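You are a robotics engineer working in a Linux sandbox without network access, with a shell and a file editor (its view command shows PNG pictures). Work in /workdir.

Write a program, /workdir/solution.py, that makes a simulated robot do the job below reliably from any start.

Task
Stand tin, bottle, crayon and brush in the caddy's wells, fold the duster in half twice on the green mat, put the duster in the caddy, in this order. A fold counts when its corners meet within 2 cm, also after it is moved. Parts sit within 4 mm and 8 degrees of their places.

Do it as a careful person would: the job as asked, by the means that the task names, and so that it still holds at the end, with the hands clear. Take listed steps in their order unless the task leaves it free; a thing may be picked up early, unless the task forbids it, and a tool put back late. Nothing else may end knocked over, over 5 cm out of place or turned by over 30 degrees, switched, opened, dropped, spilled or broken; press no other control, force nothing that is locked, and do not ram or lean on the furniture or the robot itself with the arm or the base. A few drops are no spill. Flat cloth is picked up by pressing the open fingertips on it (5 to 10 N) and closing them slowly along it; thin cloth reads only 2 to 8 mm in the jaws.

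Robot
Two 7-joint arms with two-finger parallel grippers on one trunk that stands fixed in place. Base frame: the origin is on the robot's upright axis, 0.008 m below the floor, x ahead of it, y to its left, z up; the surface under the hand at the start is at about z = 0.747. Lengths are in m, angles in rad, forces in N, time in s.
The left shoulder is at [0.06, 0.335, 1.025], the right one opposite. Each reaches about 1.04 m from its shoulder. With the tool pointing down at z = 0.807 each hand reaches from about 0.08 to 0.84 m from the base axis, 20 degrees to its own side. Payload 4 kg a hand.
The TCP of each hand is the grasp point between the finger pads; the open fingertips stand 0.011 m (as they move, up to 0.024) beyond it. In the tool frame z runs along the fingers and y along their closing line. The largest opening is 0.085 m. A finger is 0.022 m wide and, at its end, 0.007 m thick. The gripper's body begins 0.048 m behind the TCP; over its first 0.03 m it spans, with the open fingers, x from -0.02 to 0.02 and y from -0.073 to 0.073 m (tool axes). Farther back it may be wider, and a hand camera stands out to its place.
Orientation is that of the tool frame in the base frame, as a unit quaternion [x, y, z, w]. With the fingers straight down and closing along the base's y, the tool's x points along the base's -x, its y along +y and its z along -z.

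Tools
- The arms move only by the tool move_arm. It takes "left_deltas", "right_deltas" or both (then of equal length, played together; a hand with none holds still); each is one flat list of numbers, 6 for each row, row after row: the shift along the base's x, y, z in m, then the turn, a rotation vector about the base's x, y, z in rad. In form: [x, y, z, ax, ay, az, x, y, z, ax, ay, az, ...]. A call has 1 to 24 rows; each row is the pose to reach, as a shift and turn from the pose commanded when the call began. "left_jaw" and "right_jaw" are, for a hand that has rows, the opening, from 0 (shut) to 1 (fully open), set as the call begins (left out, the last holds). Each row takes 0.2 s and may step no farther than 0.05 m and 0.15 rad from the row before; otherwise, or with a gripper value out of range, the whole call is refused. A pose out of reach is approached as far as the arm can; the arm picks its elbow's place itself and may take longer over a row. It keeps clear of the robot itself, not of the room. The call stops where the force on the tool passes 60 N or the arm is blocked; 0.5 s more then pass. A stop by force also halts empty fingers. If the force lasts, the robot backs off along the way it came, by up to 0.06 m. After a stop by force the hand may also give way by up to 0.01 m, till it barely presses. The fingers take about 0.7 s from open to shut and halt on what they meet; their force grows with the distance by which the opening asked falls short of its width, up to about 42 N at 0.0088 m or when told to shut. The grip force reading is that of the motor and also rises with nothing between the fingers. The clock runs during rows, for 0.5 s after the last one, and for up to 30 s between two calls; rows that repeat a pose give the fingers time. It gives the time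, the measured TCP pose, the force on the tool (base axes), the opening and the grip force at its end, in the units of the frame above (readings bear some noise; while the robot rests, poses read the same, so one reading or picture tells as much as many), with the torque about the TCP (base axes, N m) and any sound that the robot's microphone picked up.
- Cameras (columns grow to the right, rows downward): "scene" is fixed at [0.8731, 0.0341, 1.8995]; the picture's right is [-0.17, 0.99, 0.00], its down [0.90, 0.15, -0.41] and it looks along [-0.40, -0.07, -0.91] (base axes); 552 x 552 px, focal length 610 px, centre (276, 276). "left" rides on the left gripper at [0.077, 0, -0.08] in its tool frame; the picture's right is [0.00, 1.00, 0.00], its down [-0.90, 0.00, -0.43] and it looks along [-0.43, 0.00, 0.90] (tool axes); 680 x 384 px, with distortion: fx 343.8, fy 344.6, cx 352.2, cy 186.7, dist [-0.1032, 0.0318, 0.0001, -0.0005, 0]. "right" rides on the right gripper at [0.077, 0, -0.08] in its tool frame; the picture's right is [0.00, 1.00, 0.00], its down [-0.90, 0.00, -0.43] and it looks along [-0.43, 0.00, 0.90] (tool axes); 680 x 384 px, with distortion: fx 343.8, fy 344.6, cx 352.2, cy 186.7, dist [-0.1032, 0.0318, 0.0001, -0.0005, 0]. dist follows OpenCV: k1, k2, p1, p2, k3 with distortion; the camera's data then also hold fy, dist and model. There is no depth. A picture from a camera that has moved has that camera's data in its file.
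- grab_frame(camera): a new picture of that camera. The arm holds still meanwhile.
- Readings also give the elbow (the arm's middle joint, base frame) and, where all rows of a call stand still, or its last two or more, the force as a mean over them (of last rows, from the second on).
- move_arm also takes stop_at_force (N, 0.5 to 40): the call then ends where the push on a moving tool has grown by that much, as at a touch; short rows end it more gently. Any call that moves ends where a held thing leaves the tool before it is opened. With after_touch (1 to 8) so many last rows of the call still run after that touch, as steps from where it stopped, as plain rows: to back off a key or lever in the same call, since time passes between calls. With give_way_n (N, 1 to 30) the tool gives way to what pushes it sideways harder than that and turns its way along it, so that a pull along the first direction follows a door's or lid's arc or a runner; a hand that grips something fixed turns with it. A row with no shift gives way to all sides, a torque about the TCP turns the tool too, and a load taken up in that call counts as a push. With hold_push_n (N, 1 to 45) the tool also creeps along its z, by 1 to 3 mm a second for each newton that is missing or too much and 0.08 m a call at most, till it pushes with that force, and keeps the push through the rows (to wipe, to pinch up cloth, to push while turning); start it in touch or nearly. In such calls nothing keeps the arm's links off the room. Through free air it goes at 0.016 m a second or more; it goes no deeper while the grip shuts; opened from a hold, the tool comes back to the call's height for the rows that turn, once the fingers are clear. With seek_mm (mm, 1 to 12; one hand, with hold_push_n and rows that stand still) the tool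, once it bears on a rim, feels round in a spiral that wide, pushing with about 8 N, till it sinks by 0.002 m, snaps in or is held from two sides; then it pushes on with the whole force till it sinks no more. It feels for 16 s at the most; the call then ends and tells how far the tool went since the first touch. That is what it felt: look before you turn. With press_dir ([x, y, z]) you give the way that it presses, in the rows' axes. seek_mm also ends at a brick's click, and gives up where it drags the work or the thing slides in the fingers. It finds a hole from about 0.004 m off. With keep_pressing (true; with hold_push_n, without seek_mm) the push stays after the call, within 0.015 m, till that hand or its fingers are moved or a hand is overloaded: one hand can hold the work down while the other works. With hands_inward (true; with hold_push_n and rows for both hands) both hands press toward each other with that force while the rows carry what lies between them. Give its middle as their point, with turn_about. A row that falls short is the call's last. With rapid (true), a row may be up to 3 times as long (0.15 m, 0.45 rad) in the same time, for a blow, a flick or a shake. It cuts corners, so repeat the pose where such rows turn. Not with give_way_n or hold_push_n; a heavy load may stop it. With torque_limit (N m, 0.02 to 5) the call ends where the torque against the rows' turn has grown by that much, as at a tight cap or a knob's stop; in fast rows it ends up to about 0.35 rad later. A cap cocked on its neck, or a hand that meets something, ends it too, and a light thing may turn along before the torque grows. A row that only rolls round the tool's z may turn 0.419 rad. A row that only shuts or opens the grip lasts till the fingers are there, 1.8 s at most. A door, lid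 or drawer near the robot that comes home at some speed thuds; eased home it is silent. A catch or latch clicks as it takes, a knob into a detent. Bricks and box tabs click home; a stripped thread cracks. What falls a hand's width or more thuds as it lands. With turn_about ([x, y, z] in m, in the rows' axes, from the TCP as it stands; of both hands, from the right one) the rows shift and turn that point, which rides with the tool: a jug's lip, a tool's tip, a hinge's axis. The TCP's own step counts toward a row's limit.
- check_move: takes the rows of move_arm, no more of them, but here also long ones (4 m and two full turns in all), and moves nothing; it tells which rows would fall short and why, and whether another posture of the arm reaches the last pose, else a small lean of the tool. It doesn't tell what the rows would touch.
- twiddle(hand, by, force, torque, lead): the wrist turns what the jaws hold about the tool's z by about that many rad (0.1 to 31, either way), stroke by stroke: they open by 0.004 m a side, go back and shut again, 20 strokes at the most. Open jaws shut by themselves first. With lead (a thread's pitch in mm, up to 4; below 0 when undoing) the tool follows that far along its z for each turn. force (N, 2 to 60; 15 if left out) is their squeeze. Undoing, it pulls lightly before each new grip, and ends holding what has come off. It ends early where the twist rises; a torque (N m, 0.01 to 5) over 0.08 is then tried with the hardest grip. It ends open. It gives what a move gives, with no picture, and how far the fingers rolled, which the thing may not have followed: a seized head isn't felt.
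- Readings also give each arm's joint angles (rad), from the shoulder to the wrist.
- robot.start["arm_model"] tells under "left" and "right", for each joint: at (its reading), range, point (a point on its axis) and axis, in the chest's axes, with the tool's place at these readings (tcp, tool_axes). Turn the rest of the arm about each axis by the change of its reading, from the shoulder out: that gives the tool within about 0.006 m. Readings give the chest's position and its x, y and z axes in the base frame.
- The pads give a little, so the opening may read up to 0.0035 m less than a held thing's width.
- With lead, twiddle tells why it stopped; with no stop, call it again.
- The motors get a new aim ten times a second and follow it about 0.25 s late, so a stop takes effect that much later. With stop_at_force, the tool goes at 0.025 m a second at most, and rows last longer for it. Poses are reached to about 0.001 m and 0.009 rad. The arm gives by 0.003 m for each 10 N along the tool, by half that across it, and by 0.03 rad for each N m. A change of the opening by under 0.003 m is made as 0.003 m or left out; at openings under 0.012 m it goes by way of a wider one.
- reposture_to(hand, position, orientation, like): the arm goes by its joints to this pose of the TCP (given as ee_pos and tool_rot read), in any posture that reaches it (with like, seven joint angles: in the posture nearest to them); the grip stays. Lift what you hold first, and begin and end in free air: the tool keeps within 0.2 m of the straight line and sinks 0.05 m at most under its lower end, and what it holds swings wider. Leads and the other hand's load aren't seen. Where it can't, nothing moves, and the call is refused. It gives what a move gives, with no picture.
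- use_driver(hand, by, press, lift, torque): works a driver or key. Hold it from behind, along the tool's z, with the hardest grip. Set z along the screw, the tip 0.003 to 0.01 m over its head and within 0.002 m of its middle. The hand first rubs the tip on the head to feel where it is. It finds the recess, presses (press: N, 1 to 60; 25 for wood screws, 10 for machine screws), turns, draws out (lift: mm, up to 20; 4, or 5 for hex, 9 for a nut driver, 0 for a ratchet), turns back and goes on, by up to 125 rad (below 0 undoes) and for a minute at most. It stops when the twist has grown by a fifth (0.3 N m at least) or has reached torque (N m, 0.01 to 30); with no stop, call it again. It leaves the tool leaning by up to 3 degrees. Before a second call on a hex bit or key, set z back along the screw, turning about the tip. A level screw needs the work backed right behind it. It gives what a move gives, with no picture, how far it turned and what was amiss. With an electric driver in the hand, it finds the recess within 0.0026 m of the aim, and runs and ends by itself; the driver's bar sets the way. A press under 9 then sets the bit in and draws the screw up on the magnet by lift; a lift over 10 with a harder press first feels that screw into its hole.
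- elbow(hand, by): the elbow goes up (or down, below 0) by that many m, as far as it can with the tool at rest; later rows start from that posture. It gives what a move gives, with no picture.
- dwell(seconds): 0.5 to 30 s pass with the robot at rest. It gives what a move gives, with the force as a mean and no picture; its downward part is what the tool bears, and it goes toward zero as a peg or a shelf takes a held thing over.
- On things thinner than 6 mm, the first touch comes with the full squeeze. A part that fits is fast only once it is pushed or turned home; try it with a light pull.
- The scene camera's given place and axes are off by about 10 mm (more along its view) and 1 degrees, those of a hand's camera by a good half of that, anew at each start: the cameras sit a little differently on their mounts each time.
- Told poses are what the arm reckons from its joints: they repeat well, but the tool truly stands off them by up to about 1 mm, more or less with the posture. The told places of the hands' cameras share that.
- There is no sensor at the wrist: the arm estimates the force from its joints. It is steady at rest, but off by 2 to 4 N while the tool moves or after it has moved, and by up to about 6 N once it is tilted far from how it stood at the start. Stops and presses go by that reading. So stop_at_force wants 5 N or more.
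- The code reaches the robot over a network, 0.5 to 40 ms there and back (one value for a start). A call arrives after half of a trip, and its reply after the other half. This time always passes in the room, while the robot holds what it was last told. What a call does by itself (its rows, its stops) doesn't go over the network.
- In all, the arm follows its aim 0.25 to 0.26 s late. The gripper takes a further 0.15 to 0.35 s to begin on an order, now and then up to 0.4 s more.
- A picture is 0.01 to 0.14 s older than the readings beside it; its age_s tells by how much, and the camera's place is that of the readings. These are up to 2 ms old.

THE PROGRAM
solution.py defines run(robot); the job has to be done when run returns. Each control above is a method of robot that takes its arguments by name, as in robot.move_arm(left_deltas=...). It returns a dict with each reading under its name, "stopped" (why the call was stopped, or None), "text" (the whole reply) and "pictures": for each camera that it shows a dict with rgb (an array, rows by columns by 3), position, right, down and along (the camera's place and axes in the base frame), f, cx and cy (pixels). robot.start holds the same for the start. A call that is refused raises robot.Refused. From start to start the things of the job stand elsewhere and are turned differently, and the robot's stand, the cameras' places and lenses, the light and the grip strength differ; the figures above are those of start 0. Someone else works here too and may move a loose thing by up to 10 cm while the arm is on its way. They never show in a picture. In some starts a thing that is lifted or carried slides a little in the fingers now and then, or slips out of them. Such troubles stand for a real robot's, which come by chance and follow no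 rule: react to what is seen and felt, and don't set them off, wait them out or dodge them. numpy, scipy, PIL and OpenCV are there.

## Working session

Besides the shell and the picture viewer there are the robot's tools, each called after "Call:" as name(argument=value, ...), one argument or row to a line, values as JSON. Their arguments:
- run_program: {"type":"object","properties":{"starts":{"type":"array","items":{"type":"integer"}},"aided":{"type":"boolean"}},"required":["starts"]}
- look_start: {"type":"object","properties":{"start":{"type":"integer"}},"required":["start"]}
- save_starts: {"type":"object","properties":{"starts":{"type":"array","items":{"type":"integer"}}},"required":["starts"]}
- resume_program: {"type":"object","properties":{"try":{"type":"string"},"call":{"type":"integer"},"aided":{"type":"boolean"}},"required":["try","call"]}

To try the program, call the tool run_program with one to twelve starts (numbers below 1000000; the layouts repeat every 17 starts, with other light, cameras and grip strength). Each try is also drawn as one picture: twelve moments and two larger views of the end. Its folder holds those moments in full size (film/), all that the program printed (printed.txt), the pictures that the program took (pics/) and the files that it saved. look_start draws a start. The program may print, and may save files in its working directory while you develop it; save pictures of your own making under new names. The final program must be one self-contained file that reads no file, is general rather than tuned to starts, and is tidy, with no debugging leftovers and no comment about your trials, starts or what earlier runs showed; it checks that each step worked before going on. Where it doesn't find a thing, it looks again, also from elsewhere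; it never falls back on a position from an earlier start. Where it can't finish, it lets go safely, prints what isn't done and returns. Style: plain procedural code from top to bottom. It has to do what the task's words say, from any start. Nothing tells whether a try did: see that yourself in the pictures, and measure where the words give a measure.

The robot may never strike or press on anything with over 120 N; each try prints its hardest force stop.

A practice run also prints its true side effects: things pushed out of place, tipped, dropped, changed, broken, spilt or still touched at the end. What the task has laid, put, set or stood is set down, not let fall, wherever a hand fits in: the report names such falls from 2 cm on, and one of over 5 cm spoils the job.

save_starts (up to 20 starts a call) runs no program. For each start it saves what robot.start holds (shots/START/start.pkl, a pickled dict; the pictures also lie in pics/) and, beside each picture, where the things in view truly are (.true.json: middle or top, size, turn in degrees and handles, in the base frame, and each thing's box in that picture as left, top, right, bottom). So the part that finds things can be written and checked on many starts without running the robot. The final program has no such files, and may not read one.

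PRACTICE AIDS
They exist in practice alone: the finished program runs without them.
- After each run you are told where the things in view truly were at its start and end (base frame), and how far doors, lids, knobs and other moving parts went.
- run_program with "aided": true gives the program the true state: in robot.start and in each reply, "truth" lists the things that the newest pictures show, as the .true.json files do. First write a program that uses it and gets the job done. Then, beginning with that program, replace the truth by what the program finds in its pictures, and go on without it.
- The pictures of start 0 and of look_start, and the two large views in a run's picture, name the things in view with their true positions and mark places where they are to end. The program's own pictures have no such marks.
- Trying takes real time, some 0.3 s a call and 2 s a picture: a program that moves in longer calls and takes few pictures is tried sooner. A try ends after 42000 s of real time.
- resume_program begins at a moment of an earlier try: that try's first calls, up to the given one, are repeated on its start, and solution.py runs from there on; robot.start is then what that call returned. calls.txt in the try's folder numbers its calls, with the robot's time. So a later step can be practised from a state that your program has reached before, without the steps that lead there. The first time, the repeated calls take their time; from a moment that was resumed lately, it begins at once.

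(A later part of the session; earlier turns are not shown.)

```bash
cd /workdir; cat dev/c_things.py dev/d_stand.py
```

```text
# ---------------------------------------------------------------- finding the four things

def facing(thing, eye, points):
    """Which of these points on the thing it doesn't itself hide from the eye (all in its own axes)."""
    heights, radii, _ = zip(*thing["profile"])
    path = points[:, None] + unit(eye - points)[:, None] * np.arange(0.0015, 0.06, 0.002)[:, None]
    out = np.linalg.norm(np.maximum(np.abs(path[..., :2]) - thing["core"], 0), axis=-1)
    inside = (out < np.interp(path[..., 2], heights, radii) - 0.0002) & (path[..., 2] > 0.0002) & (path[..., 2] < heights[-1] - 0.0002)
    return ~inside.any(1) & (points[:, 2] >= thing.get("sunk", 0.0))


def shape(thing):
    """The thing's rings, one for each profile row, and points spread over its coloured bands."""
    if "rings" not in thing:
        rows = thing["profile"]
        thing["rings"] = [outline(*thing["core"], radius, height, 0.003) for height, radius, _ in rows]
        thing["paint"] = {}
        for (z0, r0, colour), (z1, r1, _) in zip(rows, rows[1:]):
            for part in (0.3, 0.7):
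                thing["paint"].setdefault(colour, []).extend(outline(*thing["core"], r0 + part * (r1 - r0), z0 + part * (z1 - z0), 0.006)[0])
        for part in (0.35, 0.75):
            for end in (0, -1):
                thing["paint"].setdefault(rows[end][2], []).extend(thing["rings"][end][0][::2] * [part, part, 1])
        thing["paint"] = {colour: np.array(points) for colour, points in thing["paint"].items()}
    return thing["rings"], thing["paint"]


def body(thing, pose):
    """Points all over the thing in this pose (foot, axes)."""
    return pose[0] + np.vstack([ring[::3] for ring, _ in shape(thing)[0]]) @ pose[1].T


def middle_of(thing, pose):
    return pose[0] + pose[1][:, 2] * thing["profile"][-1][0] / 2


def thing_edges(thing, eye, up):
    """Points and tangents of the edges that show from the eye, all in the thing's own axes; low bare metal mirrors the mat."""
    rows, rings = thing["profile"], shape(thing)[0]
    points, tangents = [], []
    for i, (ring, along) in enumerate(rings):
        outside = np.cross(along, UP)
        sides = [-UP if j < 0 else UP if j == len(rows) - 1 else
                 outside * (rows[j + 1][0] - rows[j][0]) - UP * (rows[j + 1][1] - rows[j][1]) for j in (i - 1, i)]
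        below, above = [((eye - ring) * side).sum(1) > 0 for side in sides]
        shows = (below | above) if i in (0, len(rows) - 1) or rows[i][2] != rows[i - 1][2] else (below != above)
        points += list(ring[shows])
        tangents += list(along[shows])
    for (z0, r0, _), (z1, r1, _) in zip(rows, rows[1:]):
        cosine = (r0 + (r1 - r0) / (z1 - z0) * (eye[2] - z0)) / np.hypot(*eye[:2])
        if abs(cosine) < 0.9 and not any(thing["core"]):
            for angle in bearing(eye) + np.arccos(cosine) * np.array([-1, 1]):
                low, high = r0 * heading(angle) + z0 * UP, r1 * heading(angle) + z1 * UP
                for part in np.arange(0.0015, z1 - z0, 0.003) / (z1 - z0):
                    points.append(low + part * (high - low))
                    tangents.append(unit(high - low))
    points, tangents = np.array(points), np.array(tangents)
    keep = facing(thing, eye, points)
    if rows[-1][2] == "metal":
        keep &= (points[:, 2] >= rows[1][0]) & (points[:, 2] <= rows[2][0]) | (points @ up > up[2] * rows[-1][0] / 2 + 0.008)
    return points[keep], tangents[keep]


def contrast_image(view):
    if "lab" not in view:
        view["lab"] = cv2.cvtColor(view["rgb"].astype(np.float32) / 255, cv2.COLOR_RGB2Lab)
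    return view["lab"]


def likeness(view, thing, feet, axes):
    """How much the picture looks like the thing with its foot at each of these nearby places, and how much of it is in view."""
    middle = feet.mean(0)
    eye = (camera_pose(view)[0] - middle) @ axes
    centre = axes[:, 2] * thing["profile"][-1][0] / 2
    shifts = (project(view, feet + centre) - project(view, middle + centre))[:, None]
    points, tangents = thing_edges(thing, eye, axes[2])
    pixels, normals = picture_normals(view, middle + points[::2] @ axes.T, tangents[::2] @ axes.T)
    across = normals * max(2.0, 0.002 * view["f"] / np.linalg.norm(eye))
    seen = sample(unhidden(view), pixels + shifts)
    steps = np.linalg.norm(sample(contrast_image(view), pixels + shifts + across) - sample(contrast_image(view), pixels + shifts - across), axis=-1)
    score = ((np.minimum(steps / 22, 1) * seen).sum(1) / np.maximum(seen.sum(1), 5)) ** 2
    rim = project(view, middle + points @ axes.T)
    for colour, points in shape(thing)[1].items():
        pixels = project(view, middle + points @ axes.T)
        mirrors_mat = (colour == "metal") & (points @ axes[2] < (points @ axes[2]).max() - 0.0015)
        pixels = pixels[facing(thing, eye, points) & ~mirrors_mat & (np.linalg.norm(pixels[:, None] - rim, axis=-1).min(1) > 1.6)]
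        if len(pixels) > 2:
            pixels = pixels + shifts
            hits = sample(colours(view)[colour] * unhidden(view), pixels).sum(1)
            score = score * (0.1 + 0.9 * (hits + 1) / (sample(unhidden(view), pixels).sum(1) + 2)) ** 0.6
    return score, seen.mean(1)


def fit_thing(view, thing, pose, loose, frame=np.eye(3), reaches=(7, 4, 2.5, 2.5)):
    """Fit a pose (foot, axes) to the thing's edges; `loose` is how far it may shift along and turn about the frame's axes.

    Gives the pose and the share of the edges in view that were found."""
    centre = middle_of(thing, pose)

    def moved(values):
        spin = turn(frame @ (values * loose)[3:])
        return centre + frame @ (values * loose)[:3] + spin @ (pose[0] - centre), spin @ pose[1]

    def misfit(values):
        foot, axes = moved(values)
        return np.r_[((project(view, foot + points[good] @ axes.T) - found[good]) * normals[good]).sum(1), np.tile(values, 4) * 0.3]

    values = np.zeros(6)
    for reach in reaches:
        foot, axes = moved(values)
        points, tangents = thing_edges(thing, (camera_pose(view)[0] - foot) @ axes, axes[2])
        pixels, normals = picture_normals(view, foot + points @ axes.T, tangents @ axes.T)
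        found, size = find_edges(contrast_image(view), pixels, normals, reach)
        seen = sample(unhidden(view), pixels) > 0.99
        good = seen & (size > 4)
        if good.sum() < 10:
            return pose, 0.0
        values = least_squares(misfit, values, loss="cauchy", f_scale=reach / 4, max_nfev=15).x
    return moved(values), (np.abs(misfit(values)[:good.sum()]) < 1.5).sum() / max(seen.sum(), len(points) / 3)


def attitudes(thing, fallen):
    """The ways in which the thing can stand, or else rest after a fall, with the height of its foot's middle."""
    upright = [turn([0, 0, yaw]) for yaw in (np.arange(10) * np.pi / 10 if any(thing["core"]) else [0])]
    lying = [turn([0, 0, yaw]) @ turn([np.pi / 2, 0, 0]) for yaw in np.arange(20) * np.pi / 10]
    choices = lying + [axes @ turn([np.pi, 0, 0]) for axes in upright if thing["profile"][-1][0] < 0.04] if fallen else upright
    return [(axes, -body(thing, (np.zeros(3), axes))[:, 2].min()) for axes in choices]


def ground(points):
    """The height over the mat of what a thing would rest on at these places."""
    inner = local(S["caddy"], points)
    on_caddy = (np.abs(inner[..., :2]) < CADDY_HALF).all(-1)
    return np.where((np.abs((inner - TRAY)[..., :2]) < TRAY_HALF).all(-1), TRAY_FLOOR, on_caddy * CADDY_TOP)


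def search_thing(views, thing, centres, fallen=False):
    """The likeliest poses of the thing within 4 cm of these places, best first, as (score, pose)."""
    found = []
    for centre in centres:
        showing = [view for view in views if sample(unhidden(view), project(view, level_grid(centre, 0.041, 0.04, 0.02))).max() > 0]
        for axes, height in attitudes(thing, fallen) if showing else []:
            middles = level_grid(centre, 0.041, 0.0035, height).reshape(-1, 3)
            feet = middles + ground(middles)[:, None] * UP - middle_of(thing, (0, axes)) * [1, 1, 0]
            scores, seen = np.array([likeness(view, thing, feet, axes) for view in showing]).transpose(1, 0, 2)
            score = (scores * seen ** 3).sum(0) / np.maximum((seen ** 3).sum(0), 0.7)
            score *= (np.abs(local(S["mat"], feet)[:, :2]) < MAT_HALF + 0.005).all(1)
            found.append((score.max(), (feet[score.argmax()], axes)))
    return sorted(found, key=lambda each: -each[0])


def mat_places():
    """Places that cover the part of the mat which the arms reach."""
    return placed(S["mat"], [[x, y, 0] for x in np.arange(-0.30, 0.2, 0.08) for y in np.arange(-0.4, 0.41, 0.08)])


def rate_thing(view, thing, pose):
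    """The pose fitted where the thing rests, and how well it then agrees with the picture (0 to 1)."""
    fits = []
    for tilt, weight in ((0.0, 1.0), (0.04, 0.75)):
        fitted, share = fit_thing(view, thing, pose, np.array([0.01, 0.01, 0, tilt, tilt, 0.3]))
        fits.append((weight * share ** 3 * likeness(view, thing, fitted[0][None], fitted[1])[0][0] ** 0.5, fitted))
        if not 0.06 < fits[0][0] < 0.5:
            break
    return max(fits, key=lambda fit: fit[0] * (fit[1][1][:, 2] @ pose[1][:, 2] > np.cos(0.15)))


def propped(thing, pose, slope):
    """A lying pose with the thing's top raised by this angle, as where it rests on a rim."""
    middle, spin = middle_of(thing, pose), turn(slope * np.cross(pose[1][:, 2], UP))
    return middle + spin @ (pose[0] - middle), spin @ pose[1]


def spot_thing(view, thing, near):
    """The pose of the thing where it stands, lies or leans near this place in a close picture, or None."""
    fits = [(0.2, None)]
    for fallen in (False, True):
        if max(fit[0] for fit in fits) < 0.6:
            poses = [pose for _, pose in search_thing([view], thing, [near], fallen)[:4]]
            fits += [rate_thing(view, thing, pose) for pose in poses]
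    if max(fit[0] for fit in fits) <= 0.2:
        fits += [rate_thing(view, thing, propped(thing, pose, slope)) for pose in poses[:2] for slope in (-0.38, -0.25, -0.13, 0.13, 0.25, 0.38)]
    print('   spot', np.round([f[0] for f in fits[1:]], 2), (max(fits, key=lambda fit: fit[0])[1] or [np.zeros(1)])[0].round(3))  # DBG
    return max(fits, key=lambda fit: fit[0])[1]


def likely_places(views, thing, fallen):
    """Where on the mat the thing seems to be in these pictures, likeliest first."""
    rated = [max((rate_thing(view, thing, pose) for view in views), key=lambda fit: fit[0]) + (score,)
             for score, pose in search_thing(views, thing, mat_places(), fallen)[:10] if score > 0.05]
    poses = []
    for _, pose, _ in sorted(rated, key=lambda each: -each[0] * each[2] ** 0.5):
        if all(np.linalg.norm(middle_of(thing, pose) - middle_of(thing, other)) > 0.03 for other in poses):
            poses.append(pose)
    return poses[:3]


# ---------------------------------------------------------------- getting to know the bench

def look_from(hand, target, distance, aside=0.0, lean=0.0):
    """A picture of the target, with the camera turned `aside` from the arm's own direction."""
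    travel(hand, *viewpoint(hand, target, distance, bearing(target - SHOULDER[hand]) + aside, lean), JAW)
    return look(hand)


def survey(hand, round_=0):
    """Pictures from high up that together show the mat; each round looks from other places."""
    park(other_hand(hand))
    places = placed(S["mat"], [[-0.14 + 0.07 * (round_ % 2), y, 0] for y in (0.15, -0.12)])
    return [look_from(hand, place, 0.46, S["mat"][2] - bearing(place - SHOULDER[hand]) + 0.4 * round_, 0.3) for place in places]


def locate_caddy(views):
    """Find the caddy in these pictures or in new ones, and then in one from right above it."""
    for round_ in range(3):
        rough = rough_caddy(views)
        for _ in range(2):
            if rough is not None:
                view = look_from("right", at_height(rough, CADDY_TOP), 0.38, 0.5 * round_, 0.3)
                frame = find_caddy(view)
                if frame is not None:
                    S["caddy"] = frame
                    return view
                rough = rough_caddy([view])
        views = survey("right", round_)
    raise RuntimeError("the caddy was not found")


def feel_table():
    """The mat's height from a light touch on the tray's floor, or None."""
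    park("left")
    spot = placed(S["caddy"], TRAY + (TRAY_FLOOR + tip_reach(0) + 0.012) * UP)
    spot -= 0.05 * heading(bearing(spot - SHOULDER["right"]))
    travel("right", spot, reaching("right", spot + 0.1 * UP, tool_axes(0.0)), 0.0)
    touched = not shift("right", -0.024 * UP, speed=0.012, stop_at_force=6)
    height = tool_pose("right")[0][2] - tip_reach(0) + 0.0005 - TRAY_FLOOR
    return height if touched and abs(height - S["table"]) < 0.008 else None


def learn_bench():
    """Find mat, caddy and things, and work out how the cameras sit on the hands."""
    move(jaws={hand: JAW for hand in HANDS}, wait=2,
         **{hand: [(np.array([0.56, -0.23 * SENSE[hand], 1.16]), tool_axes(0, 0.45))] for hand in HANDS})
    overview = [look(hand) for hand in HANDS]
    S["mat"] = find_mat(overview)
    if S["mat"] is None:
        S["mat"] = find_mat(overview + [look("scene")])
    if S["mat"] is None:
        raise RuntimeError("the green mat was not found")
    for round_ in range(3):
        park("left")
        views = [locate_caddy(overview)]
        views += [look_from("right", placed(S["caddy"], [0, y, CADDY_TOP]), 0.25, aside + 0.2 * round_)
                  for y, aside in ((0.09, -1.6), (-0.03, -0.2), (0.09, 1.1), (0.05, 2.3))]
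        park("right")
        views += [look_from("left", at_height(S["caddy"], CADDY_TOP), 0.33, aside + 0.2 * round_) for aside in (1.3, 0, -1.6)]
        frame = calibrate(views, S["caddy"])
        if frame is not None:
            break
        S["mount"] = {camera: np.zeros(6) for camera in S["mount"]}
        S["table"] = TABLE_GUESS
    else:
        raise RuntimeError("the cameras could not be checked against the caddy")
    S["caddy"] = frame
    print('cal0', S["caddy"].round(4), round(S["table"], 4))  # DBG
    frame = calibrate(views, frame, feel_table())
    S["caddy"] = S["caddy"] if frame is None else frame
    S["mat"] = find_mat(overview)
    print('cal', S["caddy"].round(4), round(S["table"], 4), S["mat"].round(3), tr('caddy'))  # DBG
    views = overview + survey("right")
    for name, thing in THINGS.items():
        S["poses"][name] = next(iter(likely_places(views[1:], thing, False)), None)
    note_duster(views)


def note_duster(views):
    """Remember where the duster lies, so that the fingers keep off it."""
    grid = level_grid(S["mat"], 0.55, 0.004, 0.008)
    on_mat = (np.abs(local(S["mat"], grid)[..., :2]) < MAT_HALF).all(-1)
    patch = largest_patch(ndimage.binary_opening((colour_map(views, "yellow", grid)[0] > 0.7) & on_mat, np.ones((2, 2))))
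    heights = np.minimum(ndimage.distance_transform_edt(patch) * 0.006, 0.05)
    S["heap"] = (grid + heights[..., None] * UP)[::2, ::2][patch[::2, ::2]]
< truncated lines 285-337 >
...ng or leaving a thing; below 0 it can't be used."""
    if not (in_reach(hand, place, axes) and in_reach(hand, place + 0.09 * UP, axes)):
        return -1.0
    room = min(clearance(place - back * axes[:, 2], axes, width, points) for back in (0, 0.02, 0.05))
    twist = abs(arm_angles(hand, place, axes)[3])
    return 1 + min(room, 0.012) / 0.004 - 0.03 * twist ** 2 - 0.6 * (twist > 2.4)


def plan_carry(hand, name, pose, goal, tips=(0.0,), yaws=np.arange(24) * np.pi / 12):
    """The best way to take the thing and leave its lowest middle at the goal, tipped by one of `tips`.

    Gives (merit, tool pose that takes it, width, tool pose that leaves it), or None."""
    thing, points, best = THINGS[name], obstacles(name), None
    for tip in tips:
        for lean in ((0, 0.15, 0.3, 0.45, 0.6) if tip == 0 else (-0.4, -0.55)):
            for place, axes, width in grips(thing, pose, lean):
                taking = merit(hand, place, axes, width + 0.02, points) - abs(lean)
                tipped = turn(tip * axes[:, 1])
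                if taking < 0 or best and taking + 4 < best[0] or tip and (tipped @ pose[1])[2, 2] < pose[1][2, 2] + 0.9:
                    continue
                for yaw in yaws:
                    spin = turn([0, 0, yaw - bearing((tipped @ pose[1])[:, 0])]) @ tipped
                    hanging = (body(thing, pose) - place) @ spin.T
                    end = goal - np.r_[(spin @ (middle_of(thing, pose) - place))[:2], hanging[:, 2].min()]
                    leaving = merit(hand, end, spin @ axes, width + 0.012, points[points[:, 2] > goal[2] + 0.014])
                    if leaving > 0 and (best is None or taking + leaving > best[0]):
                        best = (taking + leaving, (place, axes), width, (end, spin @ axes))
    return best


def free_places(name, near):
    """Places on the mat in both hands' reach with room round them, the nearest first."""
    places = level_grid([0.48, 0.0], 0.2, 0.04, 0).reshape(-1, 3)
    places = places[(np.abs(local(S["mat"], places)[:, :2]) < MAT_HALF - 0.06).all(1) & (ground(places) == 0)]
    room = np.linalg.norm((places[:, None] - obstacles(name))[..., :2], axis=-1).min(1)
    return places[np.argsort(0.1 * np.linalg.norm(places - near, axis=1) - np.minimum(room, 0.10))]


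def plan_step(name, pose):
    """The next carry that brings the thing nearer to standing in its well, as (hand, plan, whether it ends in the well)."""
    thing = THINGS[name]
    if pose[1][2, 2] > 0.7:
        yaws = S["caddy"][2] + np.pi / 2 + (np.array([0, np.pi]) if any(thing["core"]) else np.arange(24) * np.pi / 12)
        for hand in HANDS[::-1]:
            plan = plan_carry(hand, name, pose, well_place(name, WELL_FLOOR), yaws=yaws)
            if plan:
                return hand, plan, True
    goals = free_places(name, pose[0])[:2]
    for tip in (np.pi / 2, 0.0):
        yaws = np.arange(24) * np.pi / 12 if tip else np.arange(-2, 3) * 0.25 - np.pi / 2
        plans = [(hand, plan_carry(hand, name, pose, goal, (tip,), yaws), False) for hand in HANDS for goal in goals]
        if any(each[1] for each in plans):
            return max((each for each in plans if each[1]), key=lambda each: each[1][0])
    raise RuntimeError(f"the {name} is out of reach")


def look_at_thing(name, near, aside=-1.1):
    """A close picture of this place; the tin is seen more from the side, as its two ends look alike."""
    hand = "right" if np.linalg.norm((near - SHOULDER["right"])[:2]) < 0.85 else "left"
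    park(other_hand(hand))
    past = 0.06 * (name == "tin") * heading(bearing(near - SHOULDER[hand]) + aside)
    return look_from(hand, at_height(near + past, 0.03), 0.22, aside)


def locate_thing(name):
    """The thing's pose from a close look; where it is not as last seen, search the whole mat for it."""
    thing, last = THINGS[name], S["poses"][name]
    if last is not None:
        view = look_at_thing(name, middle_of(thing, last))
        pose = spot_thing(view, thing, middle_of(thing, last))
        if pose:
            return pose
    for round_ in range(3):
        views = survey(HANDS[round_ != 1], round_)
        note_duster(views)
        for fallen in (False, True):
            for guess in likely_places(views, thing, fallen):
                near = middle_of(thing, guess)
                view = look_at_thing(name, near, (-1.1, 1.1, 0.0)[round_])
                pose = spot_thing(view, thing, near)
                if pose:
                    return pose
    raise RuntimeError(f"the {name} was not found")


def take_thing(hand, name, grip, width):
    """Close the fingers on the thing, unless it is no longer where it was seen."""
    thing, (place, axes) = THINGS[name], grip
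    clear = body(thing, S["poses"][name])[:, 2].max() + 0.04 - place[2]
    if not travel(hand, place - clear / -axes[2, 2] * axes[:, 2], axes, width + 0.02):
        return False
    for final in (False, True):
        rating, pose = rate_thing(look(hand), thing, S["poses"][name])
        off = pose[0] - S["poses"][name][0]
        print('   take', round(rating, 2), (off * 1000).round(1), (1000 * (middle_of(thing, pose) - tr(name, 'centre'))).round(1))  # DBG
        if rating < 0.15 or np.linalg.norm(off) > 0.005:
            return False
        S["poses"][name], place = pose, place + off
        if not final and not go(hand, place, axes, speed=0.025, stop_at_force=10, wait=1):
            return False
    set_jaw(hand, width - 0.007)
    return abs(opening(hand) - width) < 0.004


def in_hand(hand, held):
    """The pose of a thing that lies at `held` in the tool's frame."""
    place, axes = tool_pose(hand)
    return place + axes @ held[0], axes @ held[1]


def in_tool(hand, pose):
    place, axes = tool_pose(hand)
    return (pose[0] - place) @ axes, axes.T @ pose[1]


def seen_in_hand(view, hand, thing, held):
    """Where the thing shows in the fingers, which let it slide down and turn a little between them; None if it doesn't."""
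    (foot, axes), across = in_hand(hand, held), tool_pose(hand)[1][:, 1]
    level = unit(np.cross(UP, across))
    frame = np.column_stack([level, across, np.cross(level, across)])
    pivot, fits = tool_pose(hand)[0], []
    for swing in (0.0, -0.15, 0.15, -0.3, 0.3, -0.45, 0.45, -0.6, 0.6):
        for slide in (0.0, -0.004, 0.004, 0.008, 0.012, 0.016, 0.02, 0.024):
            guess = pivot + turn(swing * across) @ (foot + slide * frame[:, 2] - pivot), turn(swing * across) @ axes
            pose, share = fit_thing(view, thing, guess, np.array([0.0005 + abs(swing) / 200, 0.0003, 0.002, 0.004, 0.02 + abs(swing) / 10, 0.015]),
                                    frame, (6, 3, 2.5))
            fits.append((share - 2 * abs(slide) - 0.2 * abs(swing) - 0.5 * np.linalg.norm(pose[1][:, 2] - guess[1][:, 2]), pose))
            if share > 0.92:
                break
        if not swing and max(fit[0] for fit in fits) > 0.7:
            break
    share, pose = max(fits, key=lambda fit: fit[0])
    print('   in hand', round(share, 2), len(fits), (1000 * (in_tool(hand, pose)[0] - held[0])).round(1), np.degrees(Rotation.from_matrix(in_tool(hand, pose)[1] @ held[1].T).as_rotvec()).round(1))  # DBG
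    return in_tool(hand, pose) if share > 0.5 else None


def lower_thing(hand, held, height):
    """Lower the held thing till it bears, and give the height of its foot then."""
    shift(hand, (S["table"] + height - 0.004 - in_hand(hand, held)[0][2]) * UP, speed=0.012, stop_at_force=6)
    return in_hand(hand, held)[0][2] - S["table"]


def insert_thing(hand, name, held, width, first_sight):
    """Line the held thing up with its well and lower it in. Tells whether it went down to the well's floor."""
    thing = THINGS[name]
    for attempt in range(4):
        view = look(hand)
        frame, share = fit_caddy(view, S["caddy"], 8)
        print('   caddy', round(share, 2), (1000 * (frame - S["caddy"])).round(1))  # DBG
        sight = seen_in_hand(view, hand, thing, held)
        if share < 0.4 or abs(opening(hand) - width) > 0.004:
            return False
        S["caddy"] = frame
        if sight and (first_sight is None or np.linalg.norm(body(thing, sight) - body(thing, first_sight), axis=1).max() > 0.0012):
            held = first_sight = sight
        foot, axes = in_hand(hand, held)
        print('   held err', (1000 * (middle_of(thing, (foot, axes)) - tr(name, 'centre'))).round(1), 'tilt', np.degrees(np.arccos(min(1, axes[2, 2]))).round(1), tr(name, 'tilt'))  # DBG
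        spin = turn(np.cross(axes[:, 2], UP))
        if any(thing["core"]):
            spin = turn([0, 0, wrap(frame[2] + np.pi / 2 - bearing((spin @ axes)[:, 0]), np.pi)]) @ spin
        axes = spin @ tool_pose(hand)[1]
        settle(hand, well_place(name, CADDY_TOP + 0.003) - axes @ held[0], axes)
        height = lower_thing(hand, held, WELL_FLOOR)
        print('   lowered', round(height, 4))  # DBG
        if height > CADDY_TOP + 0.002:
            foot, axes = in_hand(hand, held)
            held, height = in_tool(hand, (at_height(foot, CADDY_TOP), axes)), CADDY_TOP
        elif height > WELL_FLOOR + 0.005 and attempt > 0:
            shift(hand, 0.0, wait=5, hold_push_n=6, seek_mm=3 + attempt, press_dir=[0, 0, -1])
            height = in_hand(hand, held)[0][2] - S["table"]
            say('   seek %.4f' % height, hand)  # DBG
        if height < WELL_FLOOR + 0.005:
            return True
        shift(hand, (CADDY_TOP + 0.006 - height) * UP, speed=0.05, wait=1)
    return False


def passing_height(thing, held, width, mark, points):
    """The least height of the TCP at which the hand and the held thing pass over these points at a waymark."""
    place, axes = pose_at(mark)
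    camera = [[0.11, y, -0.068] for y in (-0.04, 0.04)]
    hull = np.vstack([body(thing, held), camera] + finger_parts(width)) @ axes.T
    gaps = np.linalg.norm((points - place)[:, :2], axis=1)[:, None] - np.linalg.norm(hull[:, :2], axis=1)
    return 0.021 + (points[:, 2:] - hull[:, 2])[gaps < 0.018].max(initial=S["table"] - hull[:, 2].min())


def carry_thing(hand, name, held, end, above):
    """Carry the held thing to `above` over the tool pose `end`, by a low way that bends round what is tall."""
    points = obstacles(name)
    first, last = waymarks(hand, [end])
    parts = np.linspace(0, 1, 3 + int(max(np.linalg.norm((last - first)[:3]) / 0.016, np.linalg.norm((last - first)[3:]) / 0.1)))
    side = np.r_[heading(bearing(last - first) + np.pi / 2), np.zeros(4)]
    ways = [first + np.outer(parts, last - first) + np.outer(np.sin(np.pi * parts), bow * side) for bow in (0, -0.05, 0.05, -0.1, 0.1)]
    costs = []
    for way in ways:
        needed = np.array([passing_height(THINGS[name], held, opening(hand), mark, points) for mark in way])
        needed[[0, -1]] = np.maximum(needed[[0, -1]], [first[2] + 0.01, last[2] + above])
        way[:, 2] = (needed - 0.6 * np.linalg.norm(way[:, None, :2] - way[:, :2], axis=-1)).max(1)
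        length = np.linalg.norm(np.diff(way[:, :3], axis=0), axis=1).sum()
        usable = (np.abs(local(S["mat"], way[:, :3])[:, :2]) < MAT_HALF - 0.04).all() and all(in_reach(hand, *pose_at(mark)) for mark in way)
        costs.append(length * (way[:, 2].mean() - min(first[2], last[2])) + (not usable) * (1 + (way is not ways[0])))
    way = ways[np.argmin(costs)]
    return move(speed=0.12, wait=1, **{hand: [pose_at(mark) for mark in way]})


def let_go(hand, width):
    """Open the fingers a little and draw them back."""
    set_jaw(hand, width + 0.012, wait=3)
    shift(hand, -0.055 * tool_pose(hand)[1][:, 2] + 0.01 * UP, speed=0.1)


def check_caddy(target, aside=-0.6):
    """A close picture of this place on the caddy (in its own frame), which is looked for anew if it has moved."""
    park("left")
    for _ in range(3):
        view = look_from("right", placed(S["caddy"], target), 0.26, aside)
        frame, share = fit_caddy(view, S["caddy"], 14)
        if share > 0.55:
            S["caddy"] = frame
            return view
        locate_caddy([view])
    raise RuntimeError("the caddy was lost from sight")


def is_seated(view, name):
    """Whether the picture shows the thing standing on the floor of its well."""
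    thing = dict(THINGS[name], sunk=CADDY_TOP - WELL_FLOOR)
    home = (well_place(name, WELL_FLOOR), turn([0, 0, S["caddy"][2] + np.pi / 2]))
    pose, share = fit_thing(view, thing, home, np.array([0.001, 0.001, 0.0003, 0.01, 0.01, 0.02]), reaches=(4, 2.5, 2.5))
    score = likeness(view, thing, pose[0][None], pose[1])[0][0]
    top = pose[0] + (shape(thing)[0][-1][0] * [0.6, 0.6, 1]) @ pose[1].T
    coloured = sample(colours(view)[thing["profile"][-1][2]], project(view, top)).mean()
    print('   seated?', name, round(share, 2), round(score, 2), round(coloured, 2), (1000 * (pose[0] - home[0])).round(1), tr(name))  # DBG
    seated = share > 0.6 and score > 0.07 and coloured > 0.4 and np.linalg.norm(pose[0] - home[0]) < 0.0045 and pose[1][2, 2] > np.cos(0.14)
    if seated:
        S["poses"][name] = pose
    return seated


def stands_in_well(name):
    return any(is_seated(check_caddy([THINGS[name]["well"] / 2, WELL_ROW - 0.02, CADDY_TOP], aside), name) for aside in (-0.6, 0.8))


def stand_thing(name):
    """Stand one thing in its well; one that has fallen is first stood up on the mat."""
    thing = THINGS[name]
    for _ in range(10):
        pose = S["poses"][name] = locate_thing(name)
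        hand, (_, grip, width, end), to_well = plan_step(name, pose)
        print(name, S["now"]["time"], hand, to_well, 'merit', round(_, 2), 'lean', np.linalg.norm(split_turn(grip[1])[1]).round(2), 'yaws', round(split_turn(grip[1])[0], 2), round(split_turn(end[1])[0], 2))  # DBG
        park(other_hand(hand))
        if not take_thing(hand, name, grip, width):
            let_go(hand, width + 0.008)
            continue
        grip, held = tool_pose(hand), in_tool(hand, S["poses"][name])
        squared = turn(np.cross(held[1][:, 2], unit(held[1][:, 2] * [1, 0, 1]))) @ held[1]
        held = (middle_of(thing, held) * [1, 0, 1] - middle_of(thing, (0, squared)), squared)
        sight = seen_in_hand(look(hand), hand, thing, held)
        arrived = carry_thing(hand, name, held, end, CADDY_TOP - WELL_FLOOR + 0.021)
        done = arrived and to_well and insert_thing(hand, name, held, width, sight)
        if not done and opening(hand) > width - 0.005:
            if to_well or not arrived:
                spare = free_places(name, grip[0])[0] - np.r_[middle_of(thing, pose)[:2], body(thing, pose)[:, 2].min()]
                end = (grip[0] + spare, grip[1])
                carry_thing(hand, name, held, end, 0.015)
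            go(hand, end[0] + 0.02 * UP, end[1], speed=0.08)
            shift(hand, -0.026 * UP, speed=0.012, stop_at_force=6)
        S["poses"][name] = in_hand(hand, held)
        let_go(hand, width)
        if to_well and stands_in_well(name):
            return
    raise RuntimeError(f"the {name} would not go into its well")
```

```bash
cd /workdir; cat dev/e_sight.py dev/f_cloth.py
```

```text
# ---------------------------------------------------------------- seeing the duster

def workplace(near, margin):
    """The frame of a square as large as the duster that lies close to this place, clear of the caddy and of the mat's edges."""
    rim = local(S["mat"], placed(S["caddy"], outline(*CADDY_HALF, 0, 0, 0.01)[0]))
    ahead, aside, _ = local(S["mat"], near)
    ahead = max(ahead, -MAT_HALF[0] + 0.055 + SIDE / 2)
    aside = min(aside, MAT_HALF[1] - margin - SIDE / 2)
    aside = np.clip(aside, rim[:, 1].max() + 0.06 + SIDE / 2, MAT_HALF[1] - 0.04 - SIDE / 2)
    return np.r_[placed(S["mat"], [ahead, aside, 0])[:2], S["mat"][2]]


def duster_outline(views, centre, half):
    """The duster's outline as points 2 mm apart, anticlockwise, and for each whether the mat shows beside it."""
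    grid = level_grid(centre, half, 0.001, 0.001)
    cloth, seen = True, False
    for view in views:
        pixels = project(view, grid)
        shows = sample(unhidden(view), pixels) > 0.99
        cloth, seen = cloth & ((sample(colours(view)["cloth"], pixels) > 0.6) | ~shows), seen | shows
    seen &= (np.abs(local(S["mat"], grid)[..., :2]) < MAT_HALF - 0.004).all(-1) | (ground(grid) > 0)
    patch = largest_patch(cv2.morphologyEx((cloth & seen).astype(np.uint8), cv2.MORPH_OPEN, np.ones((3, 3))))
    if patch.sum() < 800:
        return np.zeros((0, 3)), np.zeros(0, bool)
    column, row = max(cv2.findContours(patch.astype(np.uint8), cv2.RETR_EXTERNAL, cv2.CHAIN_APPROX_NONE)[0], key=len)[:, 0].T
    line = ndimage.gaussian_filter1d(grid[row, column], 1.5, axis=0, mode="wrap")
    run = np.cumsum(np.linalg.norm(line - np.roll(line, 1, 0), axis=1))
    picks = np.searchsorted(run, np.arange(0, run[-1], 0.002))
    return line[picks], cv2.erode(seen.astype(np.uint8), np.ones((5, 5)), borderValue=0)[row, column][picks] > 0


def fit_line(points):
    """A point on the line through these points, its direction along them and how far they stray from it."""
    middle = points.mean(0)
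    along = np.linalg.svd(points - middle, full_matrices=False)[2][0]
    along = along * np.sign(along @ (points[-1] - points[0]))
    return middle, along, np.cross(points - middle, along)[:, 2].std()


def find_corners(views, line, clear):
    """The pointed places of an outline, each with its tip, its two sides and how much it looks like a flat corner (0 to 1)."""
    if len(line) < 50:
        return []
    back, ahead = unit(np.roll(line, 12, 0) - line), unit(np.roll(line, -12, 0) - line)
    angles = np.arctan2(np.cross(ahead, back)[:, 2], (ahead * back).sum(1)) % (2 * np.pi)
    corners = []
    for i in np.flatnonzero((angles < 2.45) & (angles == ndimage.minimum_filter1d(angles, 21, mode="wrap")) & clear):
        arms = [np.take(line, i + way * np.arange(3, min(160, len(line) // 2)), axis=0, mode="wrap") for way in (1, -1)]
        (first, along, stray), (second, other, other_stray) = [fit_line(arm[:17]) for arm in arms]
        angle = np.arctan2(np.cross(along, other)[2], along @ other)
        tip = first + along * np.cross(second - first, other)[2] / max(np.sin(angle), 0.1)
        blunt = np.linalg.norm(tip - line[i])
        tip = tip if blunt < 0.008 else line[i]
        lengths = [next((0.002 * n for n in range(10, len(arm), 3) if fit_line(arm[:n])[2] > 0.0007 + 0.000012 * n), 0.002 * len(arm)) for arm in arms]
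        wedge = tip + np.array([a * along + b * other for a in np.arange(0.005, 0.055, 0.0025) for b in np.arange(0.005, 0.06 - a, 0.0025)])
        shades = [sample(cv2.GaussianBlur(contrast_image(view), (0, 0), 1.0), project(view, wedge)) for view in views
                  if sample(unhidden(view), project(view, wedge)).min() > 0.99]
        uneven = np.mean([np.linalg.norm(shade.std(0)) for shade in shades]) if shades else 3.0
        height = max(end_height(views, tip, -unit(3 * a + b)) for a, b in ((along, other), (other, along)))
        doubt = np.sum(np.square([(angle - np.pi / 2) / 0.15, max(stray, other_stray) / 0.0012, blunt / 0.008, uneven / 4, height / 0.007]))
        corners.append(dict(tip=tip, index=i, sides=(along, other), lengths=lengths, angle=angle, inward=unit(along + other), rating=1 / (1 + doubt),
                            pointed=1.05 < angle < 1.85 and blunt < 0.006))
        corners[-1]["info"] = (np.degrees(angle), 1000 * max(stray, other_stray), 1000 * blunt, uneven, 1000 * height)  # DBG
    return corners


def end_height(views, end, out):
    """How high the duster stands where it ends along `out`, from how differently the two cameras see that end."""
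    grid = level_grid(end, 0.04, 0.0005, 0.001)
    reaches, slopes = [], []
    for view in views:
        camera = camera_pose(view)[0]
        patch = largest_patch(sample(colours(view)["cloth"], project(view, grid)) > 0.6)
        reaches.append((grid[patch] @ out).max(initial=end @ out))
        slopes.append((end - camera) @ out / (camera[2] - S["table"]))
    return (reaches[0] - reaches[-1]) * (slopes[0] - slopes[-1]) / max((slopes[0] - slopes[-1]) ** 2, 0.1)


def read_duster(views, centre, half):
    line, clear = duster_outline(views, centre, half)
    area = np.cross(line, np.roll(line, -1, 0))[:, 2].sum() / 2
    sight = dict(views=views, line=line, clear=clear, area=area, corners=find_corners(views, line, clear))
    sketch(sight, centre, half)  # DBG
    return sight


def overlook(hand, centre):
    """The pose from which the hand's camera looks down on this place from the hand's own side."""
    yaw = S["work"][2] - SENSE[hand] * np.pi / 2
    place = at_height(centre, 0.35) + 0.14 * heading(yaw)
    return place, reaching(hand, place, tool_axes(yaw))


def see_duster(centre):
    """Look down on the duster from both sides, with both hands empty."""
    for _ in range(3):
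        travel_both({hand: overlook(hand, centre) for hand in HANDS}, JAW)
        sight = read_duster([look(hand) for hand in HANDS], centre, 0.36)
        if sight["area"] > 0.008 and np.linalg.norm((sight["line"].mean(0) - centre)[:2]) < 0.13:
            S["heap"] = np.zeros((0, 3))
            return sight
        if sight["area"] <= 0.008:
            note_duster(survey("left"))
        centre = (sight["line"] if sight["area"] > 0.008 else np.vstack([S["heap"], centre])).mean(0)
    raise RuntimeError("the duster was not found")


# ---------------------------------------------------------------- handling cloth

def tip_pose(spot, height, axes, width=0.0):
    """The tool pose whose fingertips are over the spot, their lowest edge at this height."""
    dip = np.abs(axes[2, :2]) @ [0.011, 0.007 + width / 2]
    return at_height(spot, height + dip) - tip_reach(width) * axes[:, 2], axes


def reaching_pose(hand, spot, height, axes, width=0.0):
    """As tip_pose, the tool leaning as far as the arm needs."""
    leaned = [outward(hand, spot, lean) @ axes for lean in sorted(np.arange(-10, 20) * 0.05, key=abs)]
    poses = [tip_pose(spot, height, each, width) for each in leaned]
    nearest = poses[-1] if arm_angles(hand, *poses[0])[0] < 0.47 else poses[0]
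    return next((pose for pose in poses if in_reach(hand, *pose) and in_reach(hand, pose[0] + 0.03 * UP, pose[1])), nearest)


def standing(hands, by=0.0):
    return {hand: [(tool_pose(hand)[0] + by, tool_pose(hand)[1])] for hand in hands}


def hands_for(first, second):
    """The hands that reach these two places without crossing."""
    return HANDS if bearing(first + [0.2, 0, 0]) > bearing(second + [0.2, 0, 0]) else HANDS[::-1]


def level_pose(hand, spot, height, yaw):
    """A tool pose with this yaw that has both fingertips equally high over the spot, or None."""
    poses = [tip_pose(spot, height, tool_axes(yaw, lean)) for lean in sorted(np.arange(-12, 13) * 0.05, key=abs)]
    return next((pose for pose in poses if in_reach(hand, *pose) and in_reach(hand, pose[0] + 0.04 * UP, pose[1])), None)


def pinch_axes(hand, spot, ridge, spin=0.0, either_way=True):
    """Tool axes that pinch a ridge with this bearing at the spot, with wrist room to turn it by `spin`; or None."""
    points, choices = obstacles(None), []
    for yaw in [ridge, ridge + np.pi][:1 + either_way]:
        twist = wrap(yaw - bearing(spot - SHOULDER[hand]))
        twist = max(abs(twist), abs(twist + spin))
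        pose = level_pose(hand, spot, 0.0, yaw)
        if pose and clearance(*pose, PINCH + 0.012, points) > 0.003:
            choices.append((0.1 * twist + 3 * max(twist - 2.2, 0) + 0.2 * SENSE[hand] * pose[1][1, 0], pose[1]))
    return min(choices, key=lambda choice: choice[0], default=(0, None))[1]


def fingertips(hand):
    place, axes = tool_pose(hand)
    return place + tip_reach(0) * axes[:, 2]


def holds_cloth(hand, least=ONE_LAYER):
    return least < opening(hand) < 0.02


def pinch(grips):
    """Press the open fingertips down at each hand's (spot, axes), close them along the cloth and lift a little.

    A hand that comes up empty tries again with a wider opening. Tells whether all hold the cloth."""
    empty = grips
    for width in PINCH + 0.006 * np.arange(3):
        for height, speed in ((0.03, 0.15), (0.0045, 0.05)):
            if not move(speed=speed, jaws=dict.fromkeys(empty, width),
                        **{hand: [tip_pose(spot, height + 2 * ground(spot), axes, width)] for hand, (spot, axes) in empty.items()}):
                return False
        places = {hand: tool_pose(hand)[0] for hand in empty}
        for step in [width] + list(np.arange(width - 0.008, 0.012, -0.008)) + [0.0]:
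            move(wait=5 if step in (width, 0.0) else 1, jaws=dict.fromkeys(empty, step), **dict(PRESS, hold_push_n=10),
                 **{hand: [(np.r_[places[hand][:2], tool_pose(hand)[0][2]], grips[hand][1])] for hand in empty})
        move(speed=0.05, wait=1, **standing(empty, 0.018 * UP))
        print('   pinched', mm(width), {hand: (grips[hand][0][:2].round(3).tolist(), opening(hand)) for hand in empty})  # DBG
        empty = {hand: grip for hand, grip in grips.items() if not holds_cloth(hand, TWO_LAYERS)}
        if not empty:
            return True
    return False


def nip_corner(hand, tip, out, along, depth=0.026):
    """Hold the cloth down with one fingertip, this deep inside a corner, and sweep the corner's tip against it with the other."""
    def pose(width, height):
        axes = turn(0.0025 / (width + 0.007) * np.cross(UP, out)) @ tool_axes(bearing(along))
        return tip_pose(tip + (width / 2 - depth) * out, height, axes, width)

    width = depth + 0.01
    if not (travel(hand, *pose(width, 0.025), width) and go(hand, *pose(width, 0.004), speed=0.05)):
        return False
    move(wait=5, **PRESS, **standing([hand]))
    for step in list(np.arange(width - 0.006, 0.008, -0.006)) + [0.0]:
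        place, axes = pose(max(step, 0.006), 0)
        go(hand, np.r_[place[:2], tool_pose(hand)[0][2]], axes, step, wait=1 if step else 5, **PRESS)
    return holds_cloth(hand, TWO_LAYERS)


def release(hands, stroke=np.zeros(3)):
    """Open the fingers a little, stroke the ridge that they held down along `stroke`, and lift them off the cloth."""
    move(jaws=dict.fromkeys(hands, 0.016), wait=4, **standing(hands, 0.003 * UP))
    move(speed=0.08, **{hand: [reaching_pose(hand, fingertips(hand) + part * stroke, height, tool_pose(hand)[1], 0.016)
                               for part, height in ((0.3, 0.008), (1, 0.008), (1, 0.05))] for hand in hands})


def unpinch(hands):
    """Open the fingers and draw them out of the cloth."""
    move(wait=4, jaws={hand: max(opening(hand), 0.024) for hand in hands}, **standing(hands, 0.004 * UP))
    move(speed=0.08, **{hand: [(place + 0.035 * UP - 0.06 * axes[:, 2] * [1, 1, 0], axes)] for hand in hands for place, axes in [tool_pose(hand)]})


def take_cloth(ridges, spin, either_way=True):
    """Pinch up a ridge at each hand's (spot, bearing), with wrist room to turn it by `spin`. Tells whether the hands hold it."""
    grips = {hand: (spot, pinch_axes(hand, spot, ridge, spin, either_way)) for hand, (spot, ridge) in ridges.items()}
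    if any(axes is None for _, axes in grips.values()):
        print('   no axes', ridges)  # DBG
        return False
    poses = {hand: reaching_pose(hand, spot, 0.11, axes) for hand, (spot, axes) in grips.items()}
    if len(poses) > 1:
        travel_both(poses, PINCH)
    for hand, pose in poses.items():
        if not is_at(hand, *pose) and not travel(hand, *pose, PINCH):
            return False
        if abs(S["now"][hand + "_joint angles"][2] - 0.1) > 0.25:
            reposture(hand, *pose)
    return pinch(grips)


def carry_cloth(hands, steps, **options):
    """Carry the held cloth through steps of (middle of the grips, height, turn from now, swing). Tells whether the hands held."""
    middle = np.mean([fingertips(hand) for hand in hands], 0)
    paths = {hand: [] for hand in hands}
    for hand in hands:
        for centre, height, spin, swing in steps:
            arm = turn(spin * UP) @ (fingertips(hand) - middle) * [1, 1, 0]
            out = bearing(centre + arm - SHOULDER[hand])
            axes = turn(swing * np.ones(3)) @ tool_axes(np.clip(wrist_yaw(hand) + spin, out - 2.75, out + 2.75))
            paths[hand].append(reaching_pose(hand, centre + arm, height, axes))
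    return move(**paths, **options) and all(map(holds_cloth, hands))


def hang_up(hands, spin, place, height):
    """Lift the pinched cloth to this height over the place, turning it by `spin`. Tells whether the hands held."""
    middle = np.mean([fingertips(hand) for hand in hands], 0)
    steps = [(middle + part * (place - middle), min(height, 0.32 + 0.34 * part), part * spin, 0.0) for part in np.linspace(0, 1, 5)]
    if sys._getframe(2).f_code.co_name == 'lay_in_tray': return carry_cloth(hands, steps, speed=0.14, wait=4) and fan()  # DBG
    return carry_cloth(hands, steps, speed=0.14, wait=4)


def lay_out(hands, spin, end, direction, length, comb=0.0, roll=0.0, floor=0.0, over=0.0):
    """Lift the pinched cloth `over` higher than it needs to hang free, turn it by `spin`, and draw it down along `direction`.

    It hangs by `length`; its lower edge first trails for `comb`, which closes the layers. The middle of the grips comes down
    at `end`, with the fingertips pointing back by `roll`. Tells whether they held."""
    drops = [(end - back * direction, floor + height, 0.0, rolled * roll * np.cross(UP, direction)) for back, height, rolled in (
        (length + comb + 0.05, length + 0.025, 0), (length + comb + 0.042, length + 0.003, 0), (length + comb + 0.03, length - 0.005, 0),
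        (length + 0.025, length - 0.009, 0), (length, length - 0.02, 0), (length / 2, length / 2, 0.5), (0.015, 0.025, 0.9), (0, 0.01, 1))]
    return hang_up(hands, spin, drops[0][0], drops[0][1] + over) and carry_cloth(hands, drops, speed=0.08, wait=1)


def touch_pose(hand, spot, height):
    """The tool pose that has the shut fingertips at this height over the spot, with the camera on the hand's own side."""
    return reaching_pose(hand, spot, height, tool_axes(S["work"][2] - SENSE[hand] * np.pi / 2))


def drag(ways):
    """Press the shut fingertips on the cloth and draw it over the mat; `ways` has a start and an end for each hand."""
    starts = {hand: [touch_pose(hand, way[0], height) for height in (0.05, 0.02, 0.01, 0.004)] for hand, way in ways.items()}
    if move(speed=0.15, jaws=dict.fromkeys(ways, 0.0), **starts):
        move(wait=3, **PRESS, **standing(ways))
        move(speed=0.06, **PRESS, **{hand: [touch_pose(hand, way[1], 0.0015)] for hand, way in ways.items()})
    move(speed=0.12, **standing(ways, 0.045 * UP))
```

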